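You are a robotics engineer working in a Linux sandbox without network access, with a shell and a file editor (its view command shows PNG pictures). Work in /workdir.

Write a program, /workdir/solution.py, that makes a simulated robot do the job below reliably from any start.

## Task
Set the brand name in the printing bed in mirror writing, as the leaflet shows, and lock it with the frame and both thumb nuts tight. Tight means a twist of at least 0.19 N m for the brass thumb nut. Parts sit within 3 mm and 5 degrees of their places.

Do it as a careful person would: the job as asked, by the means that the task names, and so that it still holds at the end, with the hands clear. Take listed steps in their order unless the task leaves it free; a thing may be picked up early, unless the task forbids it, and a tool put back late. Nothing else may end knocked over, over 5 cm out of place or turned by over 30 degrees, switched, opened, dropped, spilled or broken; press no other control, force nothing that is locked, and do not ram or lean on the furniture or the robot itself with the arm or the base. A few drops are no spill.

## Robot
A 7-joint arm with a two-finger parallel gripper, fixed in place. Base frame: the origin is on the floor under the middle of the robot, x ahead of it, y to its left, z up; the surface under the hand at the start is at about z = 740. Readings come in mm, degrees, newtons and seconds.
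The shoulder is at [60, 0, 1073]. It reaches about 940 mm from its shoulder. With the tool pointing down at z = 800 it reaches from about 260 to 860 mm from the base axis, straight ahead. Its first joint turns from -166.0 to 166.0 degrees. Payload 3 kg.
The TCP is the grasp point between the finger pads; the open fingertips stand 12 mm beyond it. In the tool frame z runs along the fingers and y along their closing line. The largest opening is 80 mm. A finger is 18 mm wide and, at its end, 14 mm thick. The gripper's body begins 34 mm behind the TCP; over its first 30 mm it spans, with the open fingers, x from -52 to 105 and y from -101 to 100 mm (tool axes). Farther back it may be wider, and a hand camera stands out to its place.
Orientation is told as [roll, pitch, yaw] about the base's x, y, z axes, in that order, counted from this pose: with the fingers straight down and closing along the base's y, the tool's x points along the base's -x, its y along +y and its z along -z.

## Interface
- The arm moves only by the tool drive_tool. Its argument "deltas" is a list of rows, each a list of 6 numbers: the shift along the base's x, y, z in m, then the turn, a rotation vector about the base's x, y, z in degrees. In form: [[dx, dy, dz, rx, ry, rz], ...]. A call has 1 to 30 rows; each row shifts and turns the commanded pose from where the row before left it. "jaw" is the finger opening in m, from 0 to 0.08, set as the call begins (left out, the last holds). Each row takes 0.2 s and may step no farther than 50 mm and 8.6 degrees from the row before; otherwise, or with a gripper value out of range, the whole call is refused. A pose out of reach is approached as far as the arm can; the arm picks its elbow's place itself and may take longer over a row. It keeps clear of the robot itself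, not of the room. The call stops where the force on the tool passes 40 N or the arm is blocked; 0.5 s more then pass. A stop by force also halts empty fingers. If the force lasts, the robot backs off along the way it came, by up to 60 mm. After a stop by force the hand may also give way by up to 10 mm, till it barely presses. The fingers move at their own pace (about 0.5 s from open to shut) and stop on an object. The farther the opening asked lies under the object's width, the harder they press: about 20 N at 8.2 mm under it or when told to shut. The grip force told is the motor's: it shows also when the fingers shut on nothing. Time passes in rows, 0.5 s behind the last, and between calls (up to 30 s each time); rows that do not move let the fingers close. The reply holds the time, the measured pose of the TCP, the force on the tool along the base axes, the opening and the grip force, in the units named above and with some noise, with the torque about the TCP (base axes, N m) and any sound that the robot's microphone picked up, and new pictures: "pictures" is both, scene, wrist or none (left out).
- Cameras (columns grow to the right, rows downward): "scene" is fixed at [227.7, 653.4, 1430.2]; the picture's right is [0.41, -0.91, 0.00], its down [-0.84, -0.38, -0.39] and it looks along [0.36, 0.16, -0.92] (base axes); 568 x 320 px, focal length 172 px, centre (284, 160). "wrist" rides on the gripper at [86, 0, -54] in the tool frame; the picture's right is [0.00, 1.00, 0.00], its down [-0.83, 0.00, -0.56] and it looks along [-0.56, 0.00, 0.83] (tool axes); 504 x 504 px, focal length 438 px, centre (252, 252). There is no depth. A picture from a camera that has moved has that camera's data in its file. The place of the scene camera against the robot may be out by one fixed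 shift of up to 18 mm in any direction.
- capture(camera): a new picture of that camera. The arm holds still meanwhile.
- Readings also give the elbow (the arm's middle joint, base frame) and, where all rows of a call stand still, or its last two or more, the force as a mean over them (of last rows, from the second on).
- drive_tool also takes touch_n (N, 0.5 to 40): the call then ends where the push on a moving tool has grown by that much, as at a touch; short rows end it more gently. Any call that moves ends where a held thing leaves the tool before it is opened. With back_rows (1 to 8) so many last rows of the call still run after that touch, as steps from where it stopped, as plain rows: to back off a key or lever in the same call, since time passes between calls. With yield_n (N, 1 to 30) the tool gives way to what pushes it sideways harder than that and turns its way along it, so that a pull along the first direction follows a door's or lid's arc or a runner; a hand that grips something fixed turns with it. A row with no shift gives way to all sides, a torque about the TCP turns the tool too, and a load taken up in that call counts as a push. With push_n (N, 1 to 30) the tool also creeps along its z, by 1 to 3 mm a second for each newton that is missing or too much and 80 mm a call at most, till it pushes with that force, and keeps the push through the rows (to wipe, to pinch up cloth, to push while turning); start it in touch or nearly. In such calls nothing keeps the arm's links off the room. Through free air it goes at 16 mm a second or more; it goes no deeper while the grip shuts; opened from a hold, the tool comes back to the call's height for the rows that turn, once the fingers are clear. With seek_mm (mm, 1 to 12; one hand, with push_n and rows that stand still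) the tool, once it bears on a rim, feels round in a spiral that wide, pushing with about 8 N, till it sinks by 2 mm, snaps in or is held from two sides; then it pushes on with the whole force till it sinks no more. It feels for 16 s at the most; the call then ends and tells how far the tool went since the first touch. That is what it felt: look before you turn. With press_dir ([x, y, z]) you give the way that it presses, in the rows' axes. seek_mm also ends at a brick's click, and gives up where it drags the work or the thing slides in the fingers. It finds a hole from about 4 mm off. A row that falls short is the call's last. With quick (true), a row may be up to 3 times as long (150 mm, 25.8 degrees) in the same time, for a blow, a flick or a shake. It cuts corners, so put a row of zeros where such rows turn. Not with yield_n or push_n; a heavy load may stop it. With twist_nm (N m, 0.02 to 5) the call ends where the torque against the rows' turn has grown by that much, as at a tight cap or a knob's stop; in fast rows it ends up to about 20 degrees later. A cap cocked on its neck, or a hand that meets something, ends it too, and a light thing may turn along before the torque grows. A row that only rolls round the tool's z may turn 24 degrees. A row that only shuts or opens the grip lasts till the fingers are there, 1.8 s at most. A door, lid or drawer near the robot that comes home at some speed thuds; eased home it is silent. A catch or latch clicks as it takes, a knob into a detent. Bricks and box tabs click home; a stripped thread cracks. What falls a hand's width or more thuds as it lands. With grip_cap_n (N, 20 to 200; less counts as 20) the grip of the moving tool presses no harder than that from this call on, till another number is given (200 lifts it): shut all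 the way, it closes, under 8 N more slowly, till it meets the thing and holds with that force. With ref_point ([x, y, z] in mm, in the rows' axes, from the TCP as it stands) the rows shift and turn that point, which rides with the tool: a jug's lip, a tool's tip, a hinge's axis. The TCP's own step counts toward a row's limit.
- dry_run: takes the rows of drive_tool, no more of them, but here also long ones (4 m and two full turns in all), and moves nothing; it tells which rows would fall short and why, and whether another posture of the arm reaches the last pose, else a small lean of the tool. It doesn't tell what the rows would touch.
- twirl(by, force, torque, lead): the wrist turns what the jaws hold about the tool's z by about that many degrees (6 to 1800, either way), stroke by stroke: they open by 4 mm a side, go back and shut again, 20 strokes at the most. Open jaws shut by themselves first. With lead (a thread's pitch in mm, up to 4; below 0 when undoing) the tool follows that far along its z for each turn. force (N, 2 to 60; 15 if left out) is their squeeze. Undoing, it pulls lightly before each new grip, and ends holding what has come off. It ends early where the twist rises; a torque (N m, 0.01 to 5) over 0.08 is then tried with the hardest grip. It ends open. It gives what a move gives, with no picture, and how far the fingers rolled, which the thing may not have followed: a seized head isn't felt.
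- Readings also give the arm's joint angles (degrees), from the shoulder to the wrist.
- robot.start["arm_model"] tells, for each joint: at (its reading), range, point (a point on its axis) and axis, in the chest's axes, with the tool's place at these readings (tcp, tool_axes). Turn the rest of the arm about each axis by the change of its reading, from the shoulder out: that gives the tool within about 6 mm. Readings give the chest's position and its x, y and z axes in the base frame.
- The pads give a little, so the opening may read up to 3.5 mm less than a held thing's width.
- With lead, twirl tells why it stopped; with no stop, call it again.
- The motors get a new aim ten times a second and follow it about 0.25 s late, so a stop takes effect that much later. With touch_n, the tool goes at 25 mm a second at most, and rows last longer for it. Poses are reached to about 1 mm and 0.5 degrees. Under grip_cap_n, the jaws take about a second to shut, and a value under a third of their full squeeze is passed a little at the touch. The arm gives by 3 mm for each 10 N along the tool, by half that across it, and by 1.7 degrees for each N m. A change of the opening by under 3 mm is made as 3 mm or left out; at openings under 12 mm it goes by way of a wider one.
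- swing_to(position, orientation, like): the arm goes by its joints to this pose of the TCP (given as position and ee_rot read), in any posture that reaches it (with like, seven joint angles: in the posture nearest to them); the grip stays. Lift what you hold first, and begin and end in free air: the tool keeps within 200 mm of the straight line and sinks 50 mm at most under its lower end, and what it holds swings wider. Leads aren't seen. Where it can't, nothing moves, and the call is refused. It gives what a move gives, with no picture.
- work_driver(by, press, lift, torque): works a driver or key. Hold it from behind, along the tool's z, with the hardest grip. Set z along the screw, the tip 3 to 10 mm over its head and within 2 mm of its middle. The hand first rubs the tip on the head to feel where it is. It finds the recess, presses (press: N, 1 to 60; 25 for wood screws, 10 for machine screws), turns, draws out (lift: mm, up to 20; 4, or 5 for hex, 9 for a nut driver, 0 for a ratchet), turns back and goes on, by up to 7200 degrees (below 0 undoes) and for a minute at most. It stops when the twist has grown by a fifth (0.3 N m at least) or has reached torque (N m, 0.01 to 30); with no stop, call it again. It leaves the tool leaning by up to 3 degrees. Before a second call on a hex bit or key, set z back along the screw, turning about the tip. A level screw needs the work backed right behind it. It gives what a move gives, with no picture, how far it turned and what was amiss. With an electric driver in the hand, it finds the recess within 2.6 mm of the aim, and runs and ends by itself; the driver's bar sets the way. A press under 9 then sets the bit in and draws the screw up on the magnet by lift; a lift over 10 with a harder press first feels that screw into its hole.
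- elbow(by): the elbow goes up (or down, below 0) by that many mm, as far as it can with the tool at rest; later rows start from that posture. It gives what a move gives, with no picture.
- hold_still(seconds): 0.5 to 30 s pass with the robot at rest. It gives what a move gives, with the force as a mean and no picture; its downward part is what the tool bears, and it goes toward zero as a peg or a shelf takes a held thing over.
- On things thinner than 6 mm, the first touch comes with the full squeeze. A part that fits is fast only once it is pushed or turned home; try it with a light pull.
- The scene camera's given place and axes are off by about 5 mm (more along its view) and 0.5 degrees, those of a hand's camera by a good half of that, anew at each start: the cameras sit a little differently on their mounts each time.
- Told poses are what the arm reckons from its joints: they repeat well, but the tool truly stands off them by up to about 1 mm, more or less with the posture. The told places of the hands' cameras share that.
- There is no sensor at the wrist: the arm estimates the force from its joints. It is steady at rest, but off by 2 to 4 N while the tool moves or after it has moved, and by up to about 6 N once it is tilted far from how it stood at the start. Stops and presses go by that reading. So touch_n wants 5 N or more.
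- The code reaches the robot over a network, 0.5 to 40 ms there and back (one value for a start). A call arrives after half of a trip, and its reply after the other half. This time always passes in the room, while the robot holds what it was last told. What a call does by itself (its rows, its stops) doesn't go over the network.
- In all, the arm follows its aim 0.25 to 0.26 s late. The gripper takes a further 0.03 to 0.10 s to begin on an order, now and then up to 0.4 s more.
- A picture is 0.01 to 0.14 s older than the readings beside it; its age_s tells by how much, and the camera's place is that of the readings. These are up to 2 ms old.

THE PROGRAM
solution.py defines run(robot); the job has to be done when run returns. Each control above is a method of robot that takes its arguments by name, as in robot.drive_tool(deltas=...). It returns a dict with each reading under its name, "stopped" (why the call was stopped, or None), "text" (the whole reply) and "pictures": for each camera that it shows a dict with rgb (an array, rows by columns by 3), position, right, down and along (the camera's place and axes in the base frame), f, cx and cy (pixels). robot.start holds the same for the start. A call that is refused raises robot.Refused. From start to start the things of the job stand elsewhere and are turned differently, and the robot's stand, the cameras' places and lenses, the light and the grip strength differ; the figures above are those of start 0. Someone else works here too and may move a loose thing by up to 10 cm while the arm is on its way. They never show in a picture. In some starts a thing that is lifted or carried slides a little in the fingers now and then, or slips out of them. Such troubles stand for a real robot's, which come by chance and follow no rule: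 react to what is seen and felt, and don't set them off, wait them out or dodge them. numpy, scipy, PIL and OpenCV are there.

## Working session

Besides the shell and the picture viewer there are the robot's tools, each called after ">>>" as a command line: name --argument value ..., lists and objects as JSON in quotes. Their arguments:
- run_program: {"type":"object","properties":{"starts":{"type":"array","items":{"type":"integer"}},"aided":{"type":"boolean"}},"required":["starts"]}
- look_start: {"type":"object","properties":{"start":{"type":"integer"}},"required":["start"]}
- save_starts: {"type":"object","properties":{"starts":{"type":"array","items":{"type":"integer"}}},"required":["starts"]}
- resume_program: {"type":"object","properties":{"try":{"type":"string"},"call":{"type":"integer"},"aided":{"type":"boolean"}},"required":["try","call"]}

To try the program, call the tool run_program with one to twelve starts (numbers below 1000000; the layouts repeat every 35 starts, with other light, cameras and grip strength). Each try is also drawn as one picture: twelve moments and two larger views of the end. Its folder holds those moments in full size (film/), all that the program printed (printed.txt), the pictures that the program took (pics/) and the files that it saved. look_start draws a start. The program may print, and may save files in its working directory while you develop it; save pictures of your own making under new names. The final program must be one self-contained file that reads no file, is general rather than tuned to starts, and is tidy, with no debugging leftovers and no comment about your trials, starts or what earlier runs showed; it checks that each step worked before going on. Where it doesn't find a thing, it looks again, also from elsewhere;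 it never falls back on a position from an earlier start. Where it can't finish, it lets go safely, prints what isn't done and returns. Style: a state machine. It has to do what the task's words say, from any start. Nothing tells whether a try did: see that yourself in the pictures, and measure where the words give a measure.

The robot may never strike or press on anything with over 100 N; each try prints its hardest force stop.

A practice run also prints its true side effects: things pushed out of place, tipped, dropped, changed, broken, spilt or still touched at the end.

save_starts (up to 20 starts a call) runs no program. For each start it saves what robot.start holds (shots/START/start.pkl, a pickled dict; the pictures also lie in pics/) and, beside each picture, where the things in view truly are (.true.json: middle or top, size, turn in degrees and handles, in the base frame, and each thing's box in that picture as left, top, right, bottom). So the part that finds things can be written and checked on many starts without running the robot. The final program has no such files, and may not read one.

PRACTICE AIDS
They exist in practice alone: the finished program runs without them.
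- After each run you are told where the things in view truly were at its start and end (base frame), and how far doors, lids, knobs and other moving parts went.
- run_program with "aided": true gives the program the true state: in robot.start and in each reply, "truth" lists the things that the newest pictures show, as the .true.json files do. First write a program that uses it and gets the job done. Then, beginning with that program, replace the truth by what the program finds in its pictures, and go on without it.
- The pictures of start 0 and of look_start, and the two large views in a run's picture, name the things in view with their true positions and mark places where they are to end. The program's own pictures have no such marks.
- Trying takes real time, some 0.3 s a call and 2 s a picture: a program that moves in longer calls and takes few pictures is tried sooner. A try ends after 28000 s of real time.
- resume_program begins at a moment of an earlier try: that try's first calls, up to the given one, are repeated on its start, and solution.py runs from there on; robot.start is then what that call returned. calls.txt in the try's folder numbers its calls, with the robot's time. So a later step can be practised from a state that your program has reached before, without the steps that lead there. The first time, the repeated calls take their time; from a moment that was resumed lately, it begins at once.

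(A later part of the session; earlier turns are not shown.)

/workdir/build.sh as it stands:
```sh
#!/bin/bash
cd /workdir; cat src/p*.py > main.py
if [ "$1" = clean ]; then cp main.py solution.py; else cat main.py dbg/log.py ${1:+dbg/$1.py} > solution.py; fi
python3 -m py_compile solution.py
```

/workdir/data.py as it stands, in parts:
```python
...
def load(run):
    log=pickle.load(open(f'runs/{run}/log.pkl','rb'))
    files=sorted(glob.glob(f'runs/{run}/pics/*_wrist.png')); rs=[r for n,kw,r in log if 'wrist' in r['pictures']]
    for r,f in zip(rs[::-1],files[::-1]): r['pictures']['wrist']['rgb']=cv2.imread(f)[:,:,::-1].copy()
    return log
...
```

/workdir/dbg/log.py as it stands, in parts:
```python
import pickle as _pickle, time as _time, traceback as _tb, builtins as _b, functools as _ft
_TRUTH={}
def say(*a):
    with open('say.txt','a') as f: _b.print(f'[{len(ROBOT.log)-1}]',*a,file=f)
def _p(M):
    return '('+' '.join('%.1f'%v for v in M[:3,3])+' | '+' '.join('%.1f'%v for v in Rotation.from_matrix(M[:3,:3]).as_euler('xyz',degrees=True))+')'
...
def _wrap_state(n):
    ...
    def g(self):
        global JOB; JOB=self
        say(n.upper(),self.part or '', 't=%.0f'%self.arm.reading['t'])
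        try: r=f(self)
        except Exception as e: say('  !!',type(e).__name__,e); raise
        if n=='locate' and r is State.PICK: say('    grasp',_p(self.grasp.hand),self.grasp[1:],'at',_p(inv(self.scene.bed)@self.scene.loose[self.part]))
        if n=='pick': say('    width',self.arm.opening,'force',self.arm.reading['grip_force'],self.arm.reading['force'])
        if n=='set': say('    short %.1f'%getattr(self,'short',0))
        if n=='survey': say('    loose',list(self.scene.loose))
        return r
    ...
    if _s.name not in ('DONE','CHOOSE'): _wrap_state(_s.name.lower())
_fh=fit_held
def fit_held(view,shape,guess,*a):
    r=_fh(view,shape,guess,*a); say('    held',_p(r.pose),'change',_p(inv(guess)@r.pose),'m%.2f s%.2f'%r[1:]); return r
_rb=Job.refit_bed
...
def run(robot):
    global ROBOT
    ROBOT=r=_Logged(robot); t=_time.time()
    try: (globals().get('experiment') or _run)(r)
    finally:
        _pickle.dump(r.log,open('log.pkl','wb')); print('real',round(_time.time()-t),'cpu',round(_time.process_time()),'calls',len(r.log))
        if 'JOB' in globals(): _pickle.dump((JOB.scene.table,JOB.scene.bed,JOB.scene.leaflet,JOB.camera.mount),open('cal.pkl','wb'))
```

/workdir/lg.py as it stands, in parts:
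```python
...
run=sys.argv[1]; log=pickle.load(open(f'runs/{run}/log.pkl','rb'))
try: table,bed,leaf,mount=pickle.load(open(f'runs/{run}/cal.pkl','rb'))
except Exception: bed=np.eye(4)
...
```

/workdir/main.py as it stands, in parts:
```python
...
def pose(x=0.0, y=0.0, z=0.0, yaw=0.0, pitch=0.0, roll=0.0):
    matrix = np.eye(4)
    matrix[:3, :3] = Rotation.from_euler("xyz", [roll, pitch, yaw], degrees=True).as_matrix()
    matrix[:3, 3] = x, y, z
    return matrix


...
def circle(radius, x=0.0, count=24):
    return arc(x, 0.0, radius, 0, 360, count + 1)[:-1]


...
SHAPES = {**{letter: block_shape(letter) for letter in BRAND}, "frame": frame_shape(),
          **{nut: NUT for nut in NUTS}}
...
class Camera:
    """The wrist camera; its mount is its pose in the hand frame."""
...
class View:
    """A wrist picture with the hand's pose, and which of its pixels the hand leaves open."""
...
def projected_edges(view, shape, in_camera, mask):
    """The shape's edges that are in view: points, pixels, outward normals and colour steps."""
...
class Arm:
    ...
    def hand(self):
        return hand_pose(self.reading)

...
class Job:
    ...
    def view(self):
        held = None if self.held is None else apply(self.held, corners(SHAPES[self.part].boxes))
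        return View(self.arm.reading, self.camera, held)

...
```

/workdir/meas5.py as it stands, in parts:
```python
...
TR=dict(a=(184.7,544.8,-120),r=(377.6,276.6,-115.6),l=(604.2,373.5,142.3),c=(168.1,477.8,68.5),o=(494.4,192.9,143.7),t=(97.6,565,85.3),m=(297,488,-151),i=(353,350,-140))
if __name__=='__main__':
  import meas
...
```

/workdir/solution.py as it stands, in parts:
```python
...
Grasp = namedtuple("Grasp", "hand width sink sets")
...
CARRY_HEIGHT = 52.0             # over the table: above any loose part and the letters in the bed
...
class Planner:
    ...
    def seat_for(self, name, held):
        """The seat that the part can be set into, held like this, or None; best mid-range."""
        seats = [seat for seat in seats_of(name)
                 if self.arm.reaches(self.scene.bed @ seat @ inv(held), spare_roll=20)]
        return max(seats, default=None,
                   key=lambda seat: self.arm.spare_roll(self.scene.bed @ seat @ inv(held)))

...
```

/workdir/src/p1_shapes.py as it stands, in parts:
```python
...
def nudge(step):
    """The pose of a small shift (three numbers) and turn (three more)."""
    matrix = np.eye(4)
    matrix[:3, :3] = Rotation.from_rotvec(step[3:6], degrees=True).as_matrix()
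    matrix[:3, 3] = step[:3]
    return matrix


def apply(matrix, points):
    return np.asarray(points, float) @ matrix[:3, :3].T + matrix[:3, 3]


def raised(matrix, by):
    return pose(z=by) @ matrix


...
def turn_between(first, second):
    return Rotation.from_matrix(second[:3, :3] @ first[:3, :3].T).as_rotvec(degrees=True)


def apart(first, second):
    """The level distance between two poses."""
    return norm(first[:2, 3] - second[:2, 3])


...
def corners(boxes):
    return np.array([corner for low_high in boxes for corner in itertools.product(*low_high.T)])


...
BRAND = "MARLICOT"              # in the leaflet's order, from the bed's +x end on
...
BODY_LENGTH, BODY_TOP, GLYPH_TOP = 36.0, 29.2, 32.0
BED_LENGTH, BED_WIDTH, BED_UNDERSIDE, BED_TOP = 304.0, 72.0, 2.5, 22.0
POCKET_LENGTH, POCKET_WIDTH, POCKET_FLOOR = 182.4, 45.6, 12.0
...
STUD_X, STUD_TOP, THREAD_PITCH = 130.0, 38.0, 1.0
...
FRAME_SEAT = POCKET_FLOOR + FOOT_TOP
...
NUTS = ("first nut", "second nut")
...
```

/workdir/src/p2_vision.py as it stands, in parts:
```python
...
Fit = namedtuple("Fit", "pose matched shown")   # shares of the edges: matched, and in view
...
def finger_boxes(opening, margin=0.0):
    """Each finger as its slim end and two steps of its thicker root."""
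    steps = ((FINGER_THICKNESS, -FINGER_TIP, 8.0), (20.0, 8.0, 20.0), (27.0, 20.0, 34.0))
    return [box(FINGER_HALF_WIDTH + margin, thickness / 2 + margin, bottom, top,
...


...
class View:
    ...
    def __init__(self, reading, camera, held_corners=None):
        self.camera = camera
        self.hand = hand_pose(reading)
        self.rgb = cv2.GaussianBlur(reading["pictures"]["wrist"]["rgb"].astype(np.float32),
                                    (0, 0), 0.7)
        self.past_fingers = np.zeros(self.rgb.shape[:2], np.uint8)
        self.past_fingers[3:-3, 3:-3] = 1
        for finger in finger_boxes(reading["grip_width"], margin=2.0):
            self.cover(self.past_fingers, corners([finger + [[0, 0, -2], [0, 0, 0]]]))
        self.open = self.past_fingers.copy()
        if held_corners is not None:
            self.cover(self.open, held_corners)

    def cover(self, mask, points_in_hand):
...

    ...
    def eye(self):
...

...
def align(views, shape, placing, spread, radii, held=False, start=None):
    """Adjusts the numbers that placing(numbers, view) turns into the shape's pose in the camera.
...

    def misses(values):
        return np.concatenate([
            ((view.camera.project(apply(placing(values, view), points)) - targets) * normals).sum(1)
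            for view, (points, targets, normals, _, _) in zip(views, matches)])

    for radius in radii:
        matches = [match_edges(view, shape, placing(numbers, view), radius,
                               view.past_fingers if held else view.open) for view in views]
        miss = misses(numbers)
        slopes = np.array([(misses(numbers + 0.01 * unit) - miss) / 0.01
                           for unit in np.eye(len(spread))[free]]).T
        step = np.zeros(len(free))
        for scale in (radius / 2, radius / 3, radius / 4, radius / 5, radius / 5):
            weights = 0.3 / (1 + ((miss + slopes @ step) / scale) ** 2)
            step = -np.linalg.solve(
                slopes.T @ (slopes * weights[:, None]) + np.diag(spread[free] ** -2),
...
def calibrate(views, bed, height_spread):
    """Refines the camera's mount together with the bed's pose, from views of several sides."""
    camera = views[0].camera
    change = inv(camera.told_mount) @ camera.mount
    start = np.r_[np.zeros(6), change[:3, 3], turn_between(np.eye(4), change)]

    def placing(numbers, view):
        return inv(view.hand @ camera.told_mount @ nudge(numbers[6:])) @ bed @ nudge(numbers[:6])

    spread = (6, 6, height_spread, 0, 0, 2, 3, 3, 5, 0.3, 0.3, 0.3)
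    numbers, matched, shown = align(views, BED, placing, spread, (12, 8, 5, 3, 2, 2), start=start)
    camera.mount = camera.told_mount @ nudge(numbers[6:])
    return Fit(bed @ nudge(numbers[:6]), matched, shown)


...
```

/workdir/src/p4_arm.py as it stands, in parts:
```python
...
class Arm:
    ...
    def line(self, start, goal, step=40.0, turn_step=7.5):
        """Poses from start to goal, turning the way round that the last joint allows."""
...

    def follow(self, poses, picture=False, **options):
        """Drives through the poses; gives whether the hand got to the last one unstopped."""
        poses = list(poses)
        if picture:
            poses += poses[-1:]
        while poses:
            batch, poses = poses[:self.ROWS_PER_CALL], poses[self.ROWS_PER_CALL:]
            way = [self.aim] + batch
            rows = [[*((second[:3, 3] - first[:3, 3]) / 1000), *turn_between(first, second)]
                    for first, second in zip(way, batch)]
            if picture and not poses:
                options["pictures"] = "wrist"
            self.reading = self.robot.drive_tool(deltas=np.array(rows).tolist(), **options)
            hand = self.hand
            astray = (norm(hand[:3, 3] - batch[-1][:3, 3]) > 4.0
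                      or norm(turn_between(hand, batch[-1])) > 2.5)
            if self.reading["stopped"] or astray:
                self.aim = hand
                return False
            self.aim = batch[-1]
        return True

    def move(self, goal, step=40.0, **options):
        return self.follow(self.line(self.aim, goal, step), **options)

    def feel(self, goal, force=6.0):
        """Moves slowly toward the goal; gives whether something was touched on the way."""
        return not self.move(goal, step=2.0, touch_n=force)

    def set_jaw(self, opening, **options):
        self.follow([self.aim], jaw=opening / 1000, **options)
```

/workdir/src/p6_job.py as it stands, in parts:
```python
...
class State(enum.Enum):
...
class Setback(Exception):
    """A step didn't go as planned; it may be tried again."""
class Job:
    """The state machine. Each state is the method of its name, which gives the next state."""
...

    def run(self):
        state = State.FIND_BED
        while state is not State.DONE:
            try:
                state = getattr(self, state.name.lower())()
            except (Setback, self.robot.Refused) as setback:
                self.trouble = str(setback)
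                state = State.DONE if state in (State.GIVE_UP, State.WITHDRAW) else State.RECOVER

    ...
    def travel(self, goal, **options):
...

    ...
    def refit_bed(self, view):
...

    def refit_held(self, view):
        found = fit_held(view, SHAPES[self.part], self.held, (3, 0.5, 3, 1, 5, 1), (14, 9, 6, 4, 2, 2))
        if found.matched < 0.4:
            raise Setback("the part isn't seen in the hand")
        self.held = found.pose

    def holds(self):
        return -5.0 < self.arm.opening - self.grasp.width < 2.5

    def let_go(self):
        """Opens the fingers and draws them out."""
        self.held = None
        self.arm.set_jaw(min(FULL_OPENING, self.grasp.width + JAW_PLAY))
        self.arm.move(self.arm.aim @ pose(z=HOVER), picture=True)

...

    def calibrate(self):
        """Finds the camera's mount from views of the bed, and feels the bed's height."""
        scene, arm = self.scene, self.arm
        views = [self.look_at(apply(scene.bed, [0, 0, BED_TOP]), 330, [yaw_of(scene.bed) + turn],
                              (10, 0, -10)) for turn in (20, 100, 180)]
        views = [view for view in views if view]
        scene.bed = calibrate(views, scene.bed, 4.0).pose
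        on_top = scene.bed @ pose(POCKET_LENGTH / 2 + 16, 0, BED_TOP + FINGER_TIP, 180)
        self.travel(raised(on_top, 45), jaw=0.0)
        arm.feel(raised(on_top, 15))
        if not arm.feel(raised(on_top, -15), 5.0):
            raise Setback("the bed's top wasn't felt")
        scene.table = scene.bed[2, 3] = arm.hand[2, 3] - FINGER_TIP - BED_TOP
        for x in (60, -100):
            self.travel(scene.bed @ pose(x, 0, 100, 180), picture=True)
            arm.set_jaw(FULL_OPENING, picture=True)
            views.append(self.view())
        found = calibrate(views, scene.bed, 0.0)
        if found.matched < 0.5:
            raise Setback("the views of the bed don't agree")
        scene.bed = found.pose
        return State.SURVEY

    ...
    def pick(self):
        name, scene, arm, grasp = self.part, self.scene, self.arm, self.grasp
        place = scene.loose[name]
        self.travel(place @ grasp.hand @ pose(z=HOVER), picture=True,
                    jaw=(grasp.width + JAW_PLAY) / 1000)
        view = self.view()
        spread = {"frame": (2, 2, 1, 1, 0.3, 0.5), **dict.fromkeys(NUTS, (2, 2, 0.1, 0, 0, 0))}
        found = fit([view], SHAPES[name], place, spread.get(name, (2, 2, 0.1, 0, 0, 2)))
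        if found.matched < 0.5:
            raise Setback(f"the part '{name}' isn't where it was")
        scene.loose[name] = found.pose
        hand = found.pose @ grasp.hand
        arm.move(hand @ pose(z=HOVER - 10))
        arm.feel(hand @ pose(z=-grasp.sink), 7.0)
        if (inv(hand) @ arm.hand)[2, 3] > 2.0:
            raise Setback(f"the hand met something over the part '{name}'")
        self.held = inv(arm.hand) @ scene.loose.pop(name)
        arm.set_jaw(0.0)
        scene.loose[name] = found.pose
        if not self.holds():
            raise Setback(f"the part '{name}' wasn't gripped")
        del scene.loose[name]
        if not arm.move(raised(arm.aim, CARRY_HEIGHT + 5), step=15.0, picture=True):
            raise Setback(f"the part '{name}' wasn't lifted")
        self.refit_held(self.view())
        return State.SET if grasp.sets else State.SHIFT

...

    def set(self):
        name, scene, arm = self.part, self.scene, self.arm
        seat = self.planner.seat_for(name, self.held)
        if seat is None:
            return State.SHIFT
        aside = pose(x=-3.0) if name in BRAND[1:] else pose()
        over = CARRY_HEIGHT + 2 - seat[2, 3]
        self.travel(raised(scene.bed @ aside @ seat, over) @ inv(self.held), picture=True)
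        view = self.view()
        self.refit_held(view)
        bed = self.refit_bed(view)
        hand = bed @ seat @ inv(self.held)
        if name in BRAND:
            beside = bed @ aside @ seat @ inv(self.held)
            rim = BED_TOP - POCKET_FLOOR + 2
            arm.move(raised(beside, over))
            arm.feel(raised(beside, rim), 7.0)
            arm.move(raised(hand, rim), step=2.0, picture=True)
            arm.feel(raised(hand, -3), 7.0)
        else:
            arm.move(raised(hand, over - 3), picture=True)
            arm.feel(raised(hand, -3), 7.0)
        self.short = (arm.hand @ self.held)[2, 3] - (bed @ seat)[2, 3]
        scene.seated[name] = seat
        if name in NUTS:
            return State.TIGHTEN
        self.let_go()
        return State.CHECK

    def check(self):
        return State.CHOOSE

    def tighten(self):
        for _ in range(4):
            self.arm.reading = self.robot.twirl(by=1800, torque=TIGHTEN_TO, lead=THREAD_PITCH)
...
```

```bash
cd /workdir; cat runs/013_start21/say.txt
```

```text
[2] int  0.39 -0.19 -0.25  0.09  0.09  0.29
[3]        -0.41  0.11 -0.05  0.09  0.09 -0.21
[4]        -0.31  0.11 -0.05  0.09  0.09 -0.21
[5]        -0.01 -0.09  0.55 -0.26 -0.13  0.39
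[6]         0.09 -0.29 -0.85 -0.19 -0.06 -0.21
[7] int  0.39  0.07  0.72  0.14 -0.15 -0.04
[8]        -0.61  0.47 -0.58  0.07 -0.08 -0.04
[9]         0.39 -0.33  0.32  0.14 -0.15 -0.04
[10]         0.19 -0.03 -0.58 -0.36  0.07 -0.04
[11]        -0.51  0.07  0.52  0.21 -0.08 -0.04
[12] half  0.39 -0.66  0.53 -0.35  0.07  0.23
[13]        -0.21 -0.06 -0.37  0.21 -0.07  0.23
[14]        -0.01 -0.16  0.13  0.21  0.07  0.23
[15]        -0.01  0.04 -0.37 -0.28  0.14 -0.27
[16]         0.09  0.04 -0.17 -0.28  0.14 -0.27
[17] half  0.08 -0.29 -0.07  0.21  0.07  0.32
[18]        -0.02 -0.09  0.03  0.28 -0.00  0.32
[19]        -0.02 -0.09  0.33  0.28 -0.00 -0.18
[20]        -0.12  0.01 -0.27  0.28 -0.00 -0.18
[21]        -0.12  0.11  0.03 -0.14  0.14  0.32
[22] degauss -0.16  0.55  0.33 -0.30 -0.29 -0.33
[23]         0.54  0.45 -0.47  0.06 -0.08  0.07
[24]         0.14  0.05  0.03 -0.09 -0.22 -0.23
[25]        -0.06  0.35 -0.07  0.21  0.20  0.17
[26]         0.34 -0.65 -0.17 -0.44 -0.14 -0.43
[27] degauss  0.21 -0.01  0.08  0.22  0.24  0.28
[28]        -0.19  0.09  0.18  0.16  0.17 -0.02
[29]         0.31  0.09 -0.72 -0.19 -0.06 -0.02
[30]         0.41 -0.51 -0.02  0.09 -0.05  0.08
[31]        -0.19  0.39  0.08  0.18 -0.25 -0.02
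[32] vert -0.31  0.10  0.53 -0.14  0.28 -0.04
[33]        -0.01  0.20 -0.47  0.20 -0.23 -0.04
[34]         0.19 -0.20 -0.57 -0.07  0.20  0.36
[35]        -0.31 -0.00  0.33 -0.16 -0.29 -0.14
[36]         0.69 -0.20  0.43 -0.00  0.27 -0.14
[37] vert -0.43  0.02 -0.77 -0.01  0.12 -0.20
[38]         0.37  0.22  0.83 -0.02 -0.02  0.40
[39]        -0.13  0.02 -0.67  0.05 -0.09 -0.20
[40]        -0.23  0.22  0.33  0.05 -0.09 -0.20
[41]        -0.23  0.22 -0.17  0.05 -0.09  0.30
[42] degauss  0.68 -0.07  0.00  0.16  0.02  0.40
[43]         0.48 -0.97  0.20 -0.05 -0.05  0.10
[44]        -0.32  0.43 -0.10 -0.14  0.30 -0.20
[45]         0.28  0.03 -0.30  0.09  0.09  0.00
[46]         0.48  0.03 -0.10 -0.18 -0.34  0.00
[47] degauss -0.47  0.56 -0.53  0.40 -0.04 -0.12
[48]        -0.27  0.06 -0.63  0.14  0.26  0.27
[49]         0.33 -0.14  0.07 -0.10 -0.23 -0.33
[50]         0.33  0.06 -0.43  0.07  0.33 -0.03
[51]        -0.17  0.36 -0.63  0.03 -0.52  0.17
[52] vert -0.64 -0.26  0.14  0.20  0.05 -0.24
[53]         0.26  0.04  0.44 -0.22  0.07  0.36
[54]        -0.04  0.14 -0.36  0.27 -0.02 -0.24
[55]         0.46  0.04  0.24 -0.15  0.13 -0.24
[56]        -0.24  0.34  0.34 -0.15  0.14  0.26
[57] vert -0.36 -0.75 -0.61  0.16 -0.27  0.12
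[58]         0.54  0.15  0.59 -0.14  0.29  0.12
[59]        -0.16  0.05 -0.31  0.23 -0.34 -0.38
[60]        -0.06  0.35 -0.11 -0.27 -0.14  0.12
[61]         0.44 -0.25  0.69 -0.07  0.36  0.12
```

```bash
cd /workdir; cat > ov.py <<'EOF'
from data import *
import sys
def draw(view,items,scale=2,crop=None):
    im=cv2.resize(np.clip(view.rgb,0,255).astype(np.uint8),None,fx=scale,fy=scale,interpolation=cv2.INTER_CUBIC)
    for shape,P,c in items:
        _,px,_,_,_=projected_edges(view,shape,inv(view.eye)@P,view.past_fingers)
        for u in px: cv2.circle(im,tuple(int(v) for v in (u+0.5)*scale),1,c,-1)
    if crop: im=im[crop[1]*scale:crop[3]*scale,crop[0]*scale:crop[2]*scale]
    return im[::-1,::-1].copy()
def grid(ims,n=4):
    ims=ims+[ims[0]*0]*(-len(ims)%n)
    cv2.imwrite('v/a.png',np.vstack([np.hstack(ims[i:i+n]) for i in range(0,len(ims),n)])[:,:,::-1])
def opened(run):
    log=load(run); cam=Camera(log[0][2]); table,bed,leaf,cam.mount=pickle.load(open(f'runs/{run}/cal.pkl','rb')); return log,cam,bed
def helds(run):
    out={}; part=None
    for l in open(f'runs/{run}/say.txt'):
        m=re.match(r'\[(\d+)\] [A-Z_]+ (.*) t=',l)
        if m: part=m[2]
        m=re.match(r'\[(\d+)\] +held \(([^)]*)\)',l)
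        if m: v=[float(x) for x in m[2].replace('|','').split()]; out[int(m[1])]=(part,pose(*v[:3],*v[:2:-1]))
    return out
if __name__=='__main__':
    run=sys.argv[1]; log,cam,bed=opened(run); H=helds(run); ims=[]
    for i in map(int,sys.argv[2:]):
        v=View(log[i][2],cam)
        ims.append(draw(v,[(SHAPES[H[i][0]],v.hand@H[i][1],(0,255,255))],2,(120,230,384,504)) if i in H and H[i][0]!='frame' else cv2.resize(draw(v,[(SHAPES[H[i][0]],v.hand@H[i][1],(0,255,255))] if i in H else [],2),(528,548),interpolation=cv2.INTER_AREA)); cv2.putText(ims[-1],str(i),(5,20),0,.7,(255,0,0),2)
    grid(ims,3)
EOF
python3 ov.py 012_start21 31 98 99 113 155 169
```

```text
(no output)
```

View /workdir/v/a.png

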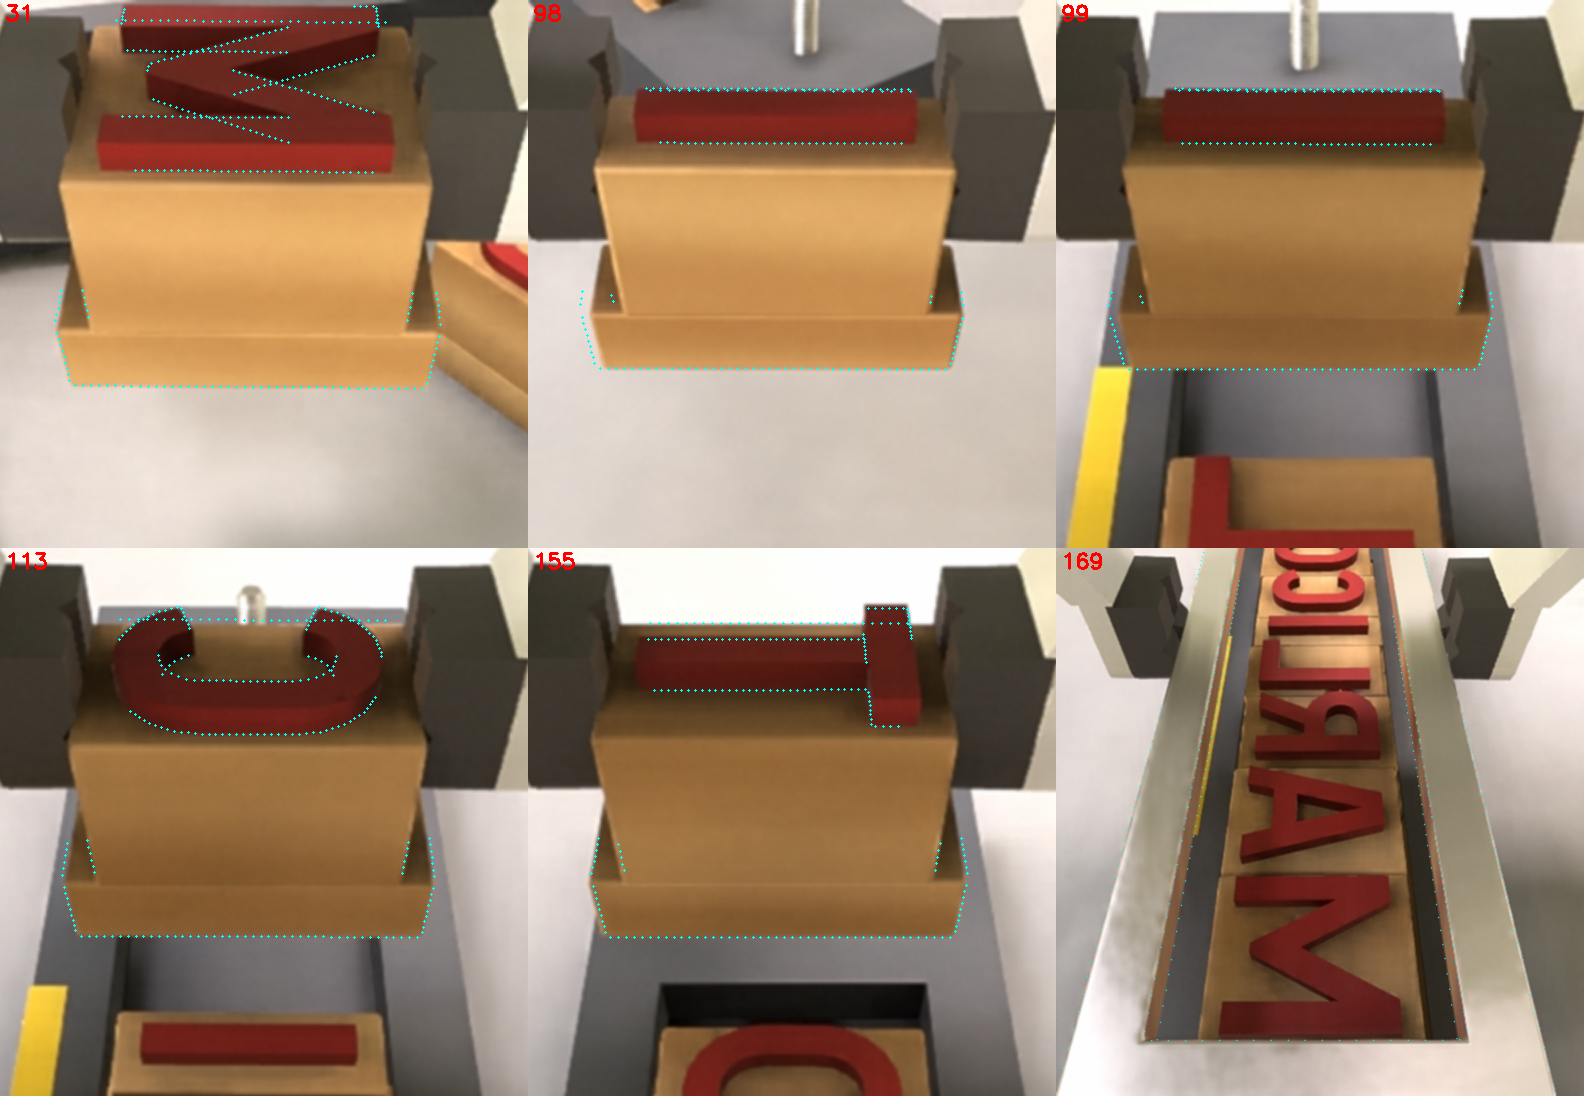

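```bash
cd /workdir; python3 - <<'EOF'
import re
s=open('src/p2_vision.py').read()
s=s.replace("""        self.past_fingers = np.zeros(self.rgb.shape[:2], np.uint8)
        self.past_fingers[3:-3, 3:-3] = 1
        for finger in finger_boxes(reading["grip_width"], margin=2.0):
            self.cover(self.past_fingers, corners([finger + [[0, 0, -2], [0, 0, 0]]]))
        self.open = self.past_fingers.copy()
""","""        self.whole = np.zeros(self.rgb.shape[:2], np.uint8)
        self.whole[3:-3, 3:-3] = 1
        self.open = self.whole.copy()
        for finger in finger_boxes(reading["grip_width"], margin=2.0):
            self.cover(self.open, corners([finger + [[0, 0, -2], [0, 0, 0]]]))
""")
s=s.replace("view.past_fingers if held","view.whole if held")
i=s.index('def fit_held'); j=s.index('def calibrate')
s=s[:i]+'''def fit_held(view, shape, guess, spread):
    """Refines the pose of a held thing; the pose and the spread are in the hand frame."""
    numbers, matched, shown = align(
        [view], shape, lambda step, _: inv(view.camera.mount) @ nudge(step) @ guess, spread,
        (16, 10, 6, 4, 2, 2), held=True)
    return Fit(nudge(numbers) @ guess, matched, shown)


'''+s[j:]
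open('src/p2_vision.py','w').write(s)

s=open('src/p4_arm.py').read()
i=s.index('    def follow'); 
s=s[:i]+'''    def follow(self, poses, picture=False, **options):
        """Drives through the poses; gives whether the hand got to the last one unstopped."""
        poses = list(poses)
        if picture:
            poses += poses[-1:]
        while poses:
            batch, poses = poses[:self.ROWS_PER_CALL], poses[self.ROWS_PER_CALL:]
            way = [self.aim] + batch
            rows = [[*((second[:3, 3] - first[:3, 3]) / 1000), *turn_between(first, second)]
                    for first, second in zip(way, batch)]
            if picture and not poses:
                options["pictures"] = "wrist"
            self.reading = self.robot.drive_tool(deltas=np.array(rows).tolist(), **options)
            miss = step_between(batch[-1], self.hand)
            if self.reading["stopped"] or norm(miss[:3]) > 4.0 or norm(miss[3:]) > 2.5:
                self.aim = self.hand
                return False
            self.aim = batch[-1]
        # The joints stick a little, so the aim is reckoned halfway to where the hand is.
        self.aim = self.aim @ nudge(miss / 2)
        return True

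    def move(self, goal, step=40.0, **options):
        return self.follow(self.line(self.aim, goal, step), **options)

    def settle(self, goal, point):
        """Corrects the hand's pose until this point of the hand frame is level with its goal."""
        for _ in range(8):
            self.move(goal)
            if (norm((apply(self.hand, point) - apply(goal, point))[:2]) < 0.3
                    and abs(turn_between(self.hand, goal)[2]) < 0.3):
                break

    def feel(self, goal, force=7.0):
        """Moves slowly toward the goal; gives whether something was touched on the way."""
        return not self.move(goal, step=4.0, touch_n=force)

    def jiggle(self, sway, force):
        """Presses down lightly while the hand sways by this much in x, y and yaw."""
        turns = np.radians(np.arange(0, 721, 45))
        middle = self.aim
        self.follow([middle @ pose(sway[0] * np.sin(turn / 2), sway[1] * np.sin(turn), 0,
                                   sway[2] * np.sin(1.5 * turn)) for turn in turns], push_n=force)
        self.aim = raised(middle, self.hand[2, 3] - middle[2, 3])

    def set_jaw(self, opening, **options):
        self.follow([self.aim], jaw=opening / 1000, **options)


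'''
open('src/p4_arm.py','w').write(s)

s=open('src/p1_shapes.py').read()
s=s.replace('''def apart(first''','''def step_between(first, second):
    """The nudge that takes the first pose to the second, in the first one's axes."""
    change = inv(first) @ second
    return np.r_[change[:3, 3], turn_between(np.eye(4), change)]


def apart(first''')
open('src/p1_shapes.py','w').write(s)
s=open('src/p2_vision.py').read()
s=s.replace("""    change = inv(camera.told_mount) @ camera.mount
    start = np.r_[np.zeros(6), change[:3, 3], turn_between(np.eye(4), change)]
""","""    start = np.r_[np.zeros(6), step_between(camera.told_mount, camera.mount)]
""")
open('src/p2_vision.py','w').write(s)

s=open('src/p6_job.py').read()
i=s.index('    def refit_held'); j=s.index('    def holds')
s=s[:i]+'''    def refit_held(self, view):
        """Sees how the part lies in the fingers, where it may have slid or swung."""
        shape, spread = SHAPES[self.part], (3, 0.5, 3, 1, 5, 1)
        found = fit_held(view, shape, self.held, spread)
        if found.matched < 0.65:
            guesses = [pose(x, 0, z, 0, pitch) @ self.held for x, z, pitch
                       in itertools.product((-5, 0, 5), (0, -5, -10), (-20, -10, 0, 10, 20))]
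            found = max((fit_held(view, shape, guess, spread) for guess in guesses),
                        key=lambda each: each.matched)
        if found.matched < 0.4:
            raise Setback("the part isn't seen in the hand")
        self.held = found.pose

'''+s[j:]
s=s.replace("""        self.held = inv(arm.hand) @ scene.loose.pop(name)
        arm.set_jaw(0.0)
        scene.loose[name] = found.pose
""","""        arm.set_jaw(0.0)
        x, _, z, _, pitch, _ = step_between(arm.hand, hand)
        self.held = pose(x, 0, z, 0, pitch) @ inv(grasp.hand)
""")
s=s.replace("if (inv(hand) @ arm.hand)[2, 3] > 2.0:","if step_between(hand, arm.hand)[2] > 2.5:")
i=s.index('    def set(self)'); j=s.index('    def check')
s=s[:i]+'''    def set(self):
        name, scene, arm = self.part, self.scene, self.arm
        seat = self.planner.seat_for(name, self.held)
        if seat is None:
            return State.SHIFT
        aside = pose(x=-3.0) if name in BRAND[1:] else pose()
        over = CARRY_HEIGHT + 2 - seat[2, 3]
        self.travel(raised(scene.bed @ aside @ seat, over) @ inv(self.held), picture=True)
        view = self.view()
        self.refit_held(view)
        bed = scene.bed if name == "frame" else self.refit_bed(view)
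        hand = bed @ seat @ inv(self.held)
        if name in BRAND:
            mouth, home, sway = BED_TOP, POCKET_FLOOR, (0.3, 1.2, 1.0)
        elif name in NUTS:
            mouth, home, sway = STUD_TOP + 1, STUD_TOP, (1.0, 1.0, 0.0)
        else:
            mouth, home, sway = POCKET_FLOOR + GLYPH_TOP, FRAME_SEAT + 4, (1.0, 1.2, 0.6)
        mouth += 2 - seat[2, 3]
        arm.feel(raised(bed @ aside @ seat, mouth) @ inv(self.held))
        arm.settle(raised(hand, mouth), self.held[:3, 3])
        for _ in range(3):
            arm.feel(raised(arm.aim, hand[2, 3] - 3 - arm.aim[2, 3]))
            self.short = (arm.hand @ self.held)[2, 3] - scene.table - home
            if self.short < 1.5:
                break
            arm.jiggle(sway, 6.0)
        scene.seated[name] = seat
        if name in NUTS:
            return State.TIGHTEN
        self.let_go()
        return State.CHECK

'''+s[j:]
open('src/p6_job.py','w').write(s)

s=open('dbg/log.py').read()
s=s.replace("""        say(n.upper(),""","""        _STATES[len(ROBOT.log)-1,n]=_pickle.dumps(({k:v for k,v in vars(self).items() if k not in ('robot','arm','scene','planner','camera','grasp')},self.grasp and tuple(self.grasp),{k:v for k,v in vars(self.scene).items() if k not in ('cells','votes')},self.camera.told_mount,self.camera.mount,{k:v for k,v in vars(self.arm).items() if k not in ('robot','reading')}))
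        say(n.upper(),""").replace("_TRUTH={}","_STATES={}")
s=s.replace("""        if 'JOB' in globals(): _pickle""","""        _pickle.dump(_STATES,open('states.pkl','wb'))
        if 'JOB' in globals(): _pickle""")
s=s.replace("say('    held',_p(r.pose),'change',_p(inv(guess)@r.pose),'m%.2f s%.2f'%r[1:]); return r","_LAST[:]=[r]; return r")
s=s.replace("_fh=fit_held","""_LAST=[]
_rh=Job.refit_held
def _refit_held(self,view):
    old=self.held; _rh(self,view); m=_fh(view,SHAPES[self.part],self.held,(.01,)*6); say('    held',_p(self.held),'change',_p(self.held@inv(old)),'m%.2f s%.2f'%m[1:])
Job.refit_held=_refit_held
_fh=fit_held""")
open('dbg/log.py','w').write(s)
EOF
cat > resume.py <<'EOF'
# python3 resume.py RUN CALL [state] : builds solution.py that goes on from that state
import pickle,sys,base64,os,zlib
run,call=sys.argv[1],int(sys.argv[2]); S=pickle.load(open(f'runs/{run}/states.pkl','rb'))
keys=[k for k in S if k[0]==call and (len(sys.argv)<4 or k[1]==sys.argv[3])]; k=keys[0]; print(k)
import numpy as np
from PIL import Image
start=pickle.load(open(f'runs/{run}/log.pkl','rb'))[0][2]
open('dbg/_resume.py','w').write(f'''
def experiment(robot):
    import base64,zlib
    job_vars,grasp,scene_vars,told,mount,arm_vars=_pickle.loads(zlib.decompress(base64.b64decode({base64.b64encode(zlib.compress(S[k]))!r})))
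    now=robot.start; robot.start=_pickle.loads(base64.b64decode({base64.b64encode(pickle.dumps(start))!r}))
    job=Job(robot); robot.start=job.arm.reading=now
    vars(job).update(job_vars); job.grasp=grasp and Grasp(*grasp); vars(job.scene).update(scene_vars); vars(job.arm).update(arm_vars)
    job.camera.told_mount,job.camera.mount=told,mount
    globals().get('tweak',lambda j:0)(job)
    job.run(State.{(sys.argv[4] if len(sys.argv)>4 else k[1]).upper()})
''')
os.system('./build.sh _resume')
EOF
sed -i 's/    def run(self):/    def run(self, state=State.FIND_BED):/; /^        state = State.FIND_BED$/d' src/p6_job.py; sed -i 's/view.past_fingers/view.whole/' ov.py; ./build.sh; python3 - <<'EOF'
from ov import *
log,cam,bed=opened('012_start21'); H=helds('012_start21')
for i,(n,P) in H.items():
    v=View(log[i][2],cam); G=P.copy(); f=fit_held(v,SHAPES[n],P,(3,0.5,3,1,5,1))
    print(i,n,f.pose[:3,3].round(1),Rotation.from_matrix(f.pose[:3,:3]).as_euler('xyz',degrees=True).round(1),round(f.matched,2))
EOF
```

```text
31 M [  1.8   0.1 -27.8] [1.000e-01 4.000e-01 1.797e+02] 0.51
32 M [  1.6   0.2 -27.6] [-1.000e-01  5.000e-01  1.799e+02] 0.58
45 A [  1.5   0.2 -27.6] [-1.000e-01  9.000e-01  1.798e+02] 0.61
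46 A [  1.4   0.2 -27.6] [-1.000e-01  8.000e-01  1.798e+02] 0.64
70 R [  0.5  -0.  -27.2] [  0.5   1.1 179.8] 0.65
71 R [  0.2  -0.  -27.1] [  0.4   0.8 179.8] 0.64
84 L [ -0.2   0.3 -27.9] [1.0e-01 5.0e-01 1.8e+02] 0.57
85 L [ -0.7   0.2 -27.3] [ 1.000e-01  1.000e+00 -1.799e+02] 0.62
98 I [ -3.5   0.3 -28.1] [ 0.3 -1.   0.5] 0.69
99 I [ -3.6   0.3 -28. ] [ 0.2 -1.   0.5] 0.7
112 C [ -0.3   0.2 -27.7] [-1.000e-01  1.500e+00 -1.799e+02] 0.66
113 C [  0.1   0.2 -30.3] [  -0.     2.1 -179.8] 0.65
126 O [  0.3   0.2 -28.5] [   0.     0.7 -179.5] 0.72
127 O [  0.4   0.1 -28.6] [ 1.000e-01  8.000e-01 -1.796e+02] 0.66
143 T [  3.    0.1 -27.8] [-0.4 -1.2 -0. ] 0.63
144 T [  3.    0.1 -28. ] [-0.5 -0.9 -0.2] 0.65
154 T [ -1.3  -0.1 -29.6] [ 1.000e-01  1.000e-01 -1.798e+02] 0.69
155 T [ -1.1  -0.  -30. ] [  -0.2   -0.4 -179.3] 0.64
168 frame [ 15.9   0.1 -10.7] [-0.5  0.1  0.1] 0.85
169 frame [ 15.9   0.2 -10.8] [-0.9  0.2  0.1] 0.87
```

>>> run_program --starts '[11]' --aided true

```text
start 11: the program ran to its end; ended at 445 s after 199 calls; force stops 0; side effects: type nut1 on the floor; picture: runs/014_start11/film.png
truly, at the start (base frame, mm): letter m block middle [270.0, 395.0, 756.0], turned 151.0 degrees; letter a block middle [184.0, 545.0, 756.0], turned -120.0 degrees; letter r block middle [377.0, 276.0, 756.0], turned -115.0 degrees; letter l block middle [604.0, 373.0, 756.0], turned 142.0 degrees; letter i block middle [662.0, 475.0, 756.0], turned -136.0 degrees; letter c block middle [168.0, 478.0, 756.0], turned 68.0 degrees; letter o block middle [494.0, 193.0, 756.0], turned 144.0 degrees; letter t block middle [97.0, 565.0, 756.0], turned 85.0 degrees; locking frame middle [456.0, 553.0, 756.0], turned -39.0 degrees; brass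 thumb nut middle [351.0, 372.0, 747.0], turned 99.0 degrees; brass thumb nut middle [685.0, 329.0, 747.0], turned -122.0 degrees; printing bed middle [394.0, 465.0, 759.0], turned -45.0 degrees; frame rest middle [456.0, 553.0, 747.0], turned -39.0 degrees
truly, at the end (base frame, mm): letter m block middle [448.0, 412.0, 768.0], turned -45.0 degrees; letter a block middle [429.0, 432.0, 768.0], turned -45.0 degrees; letter r block middle [411.0, 449.0, 768.0], turned -45.0 degrees; letter l block middle [396.0, 464.0, 768.0], turned -45.0 degrees; letter i block middle [384.0, 475.0, 768.0], turned -45.0 degrees; letter c block middle [372.0, 488.0, 768.0], turned -45.0 degrees; letter o block middle [355.0, 505.0, 768.0], turned -45.0 degrees; letter t block middle [339.0, 522.0, 768.0], turned -46.0 degrees; locking frame middle [395.0, 465.0, 764.0], turned -45.0 degrees; brass thumb nut middle [355.0, 574.0, 747.0], turned 148.0 degrees; printing bed middle [394.0, 465.0, 759.0], turned -45.0 degrees; frame rest middle [456.0, 554.0, 747.0], turned -39.0 degrees; leaflet middle [644.0, 722.0, 873.0], turned -48.0 degrees
truly, parts that move: light switch rocker turns from -7 (shut) to 7 (open) degrees: 7 at the start, 7 to 7 on the way, 7 at the end
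real 510 cpu 17 calls 200
```

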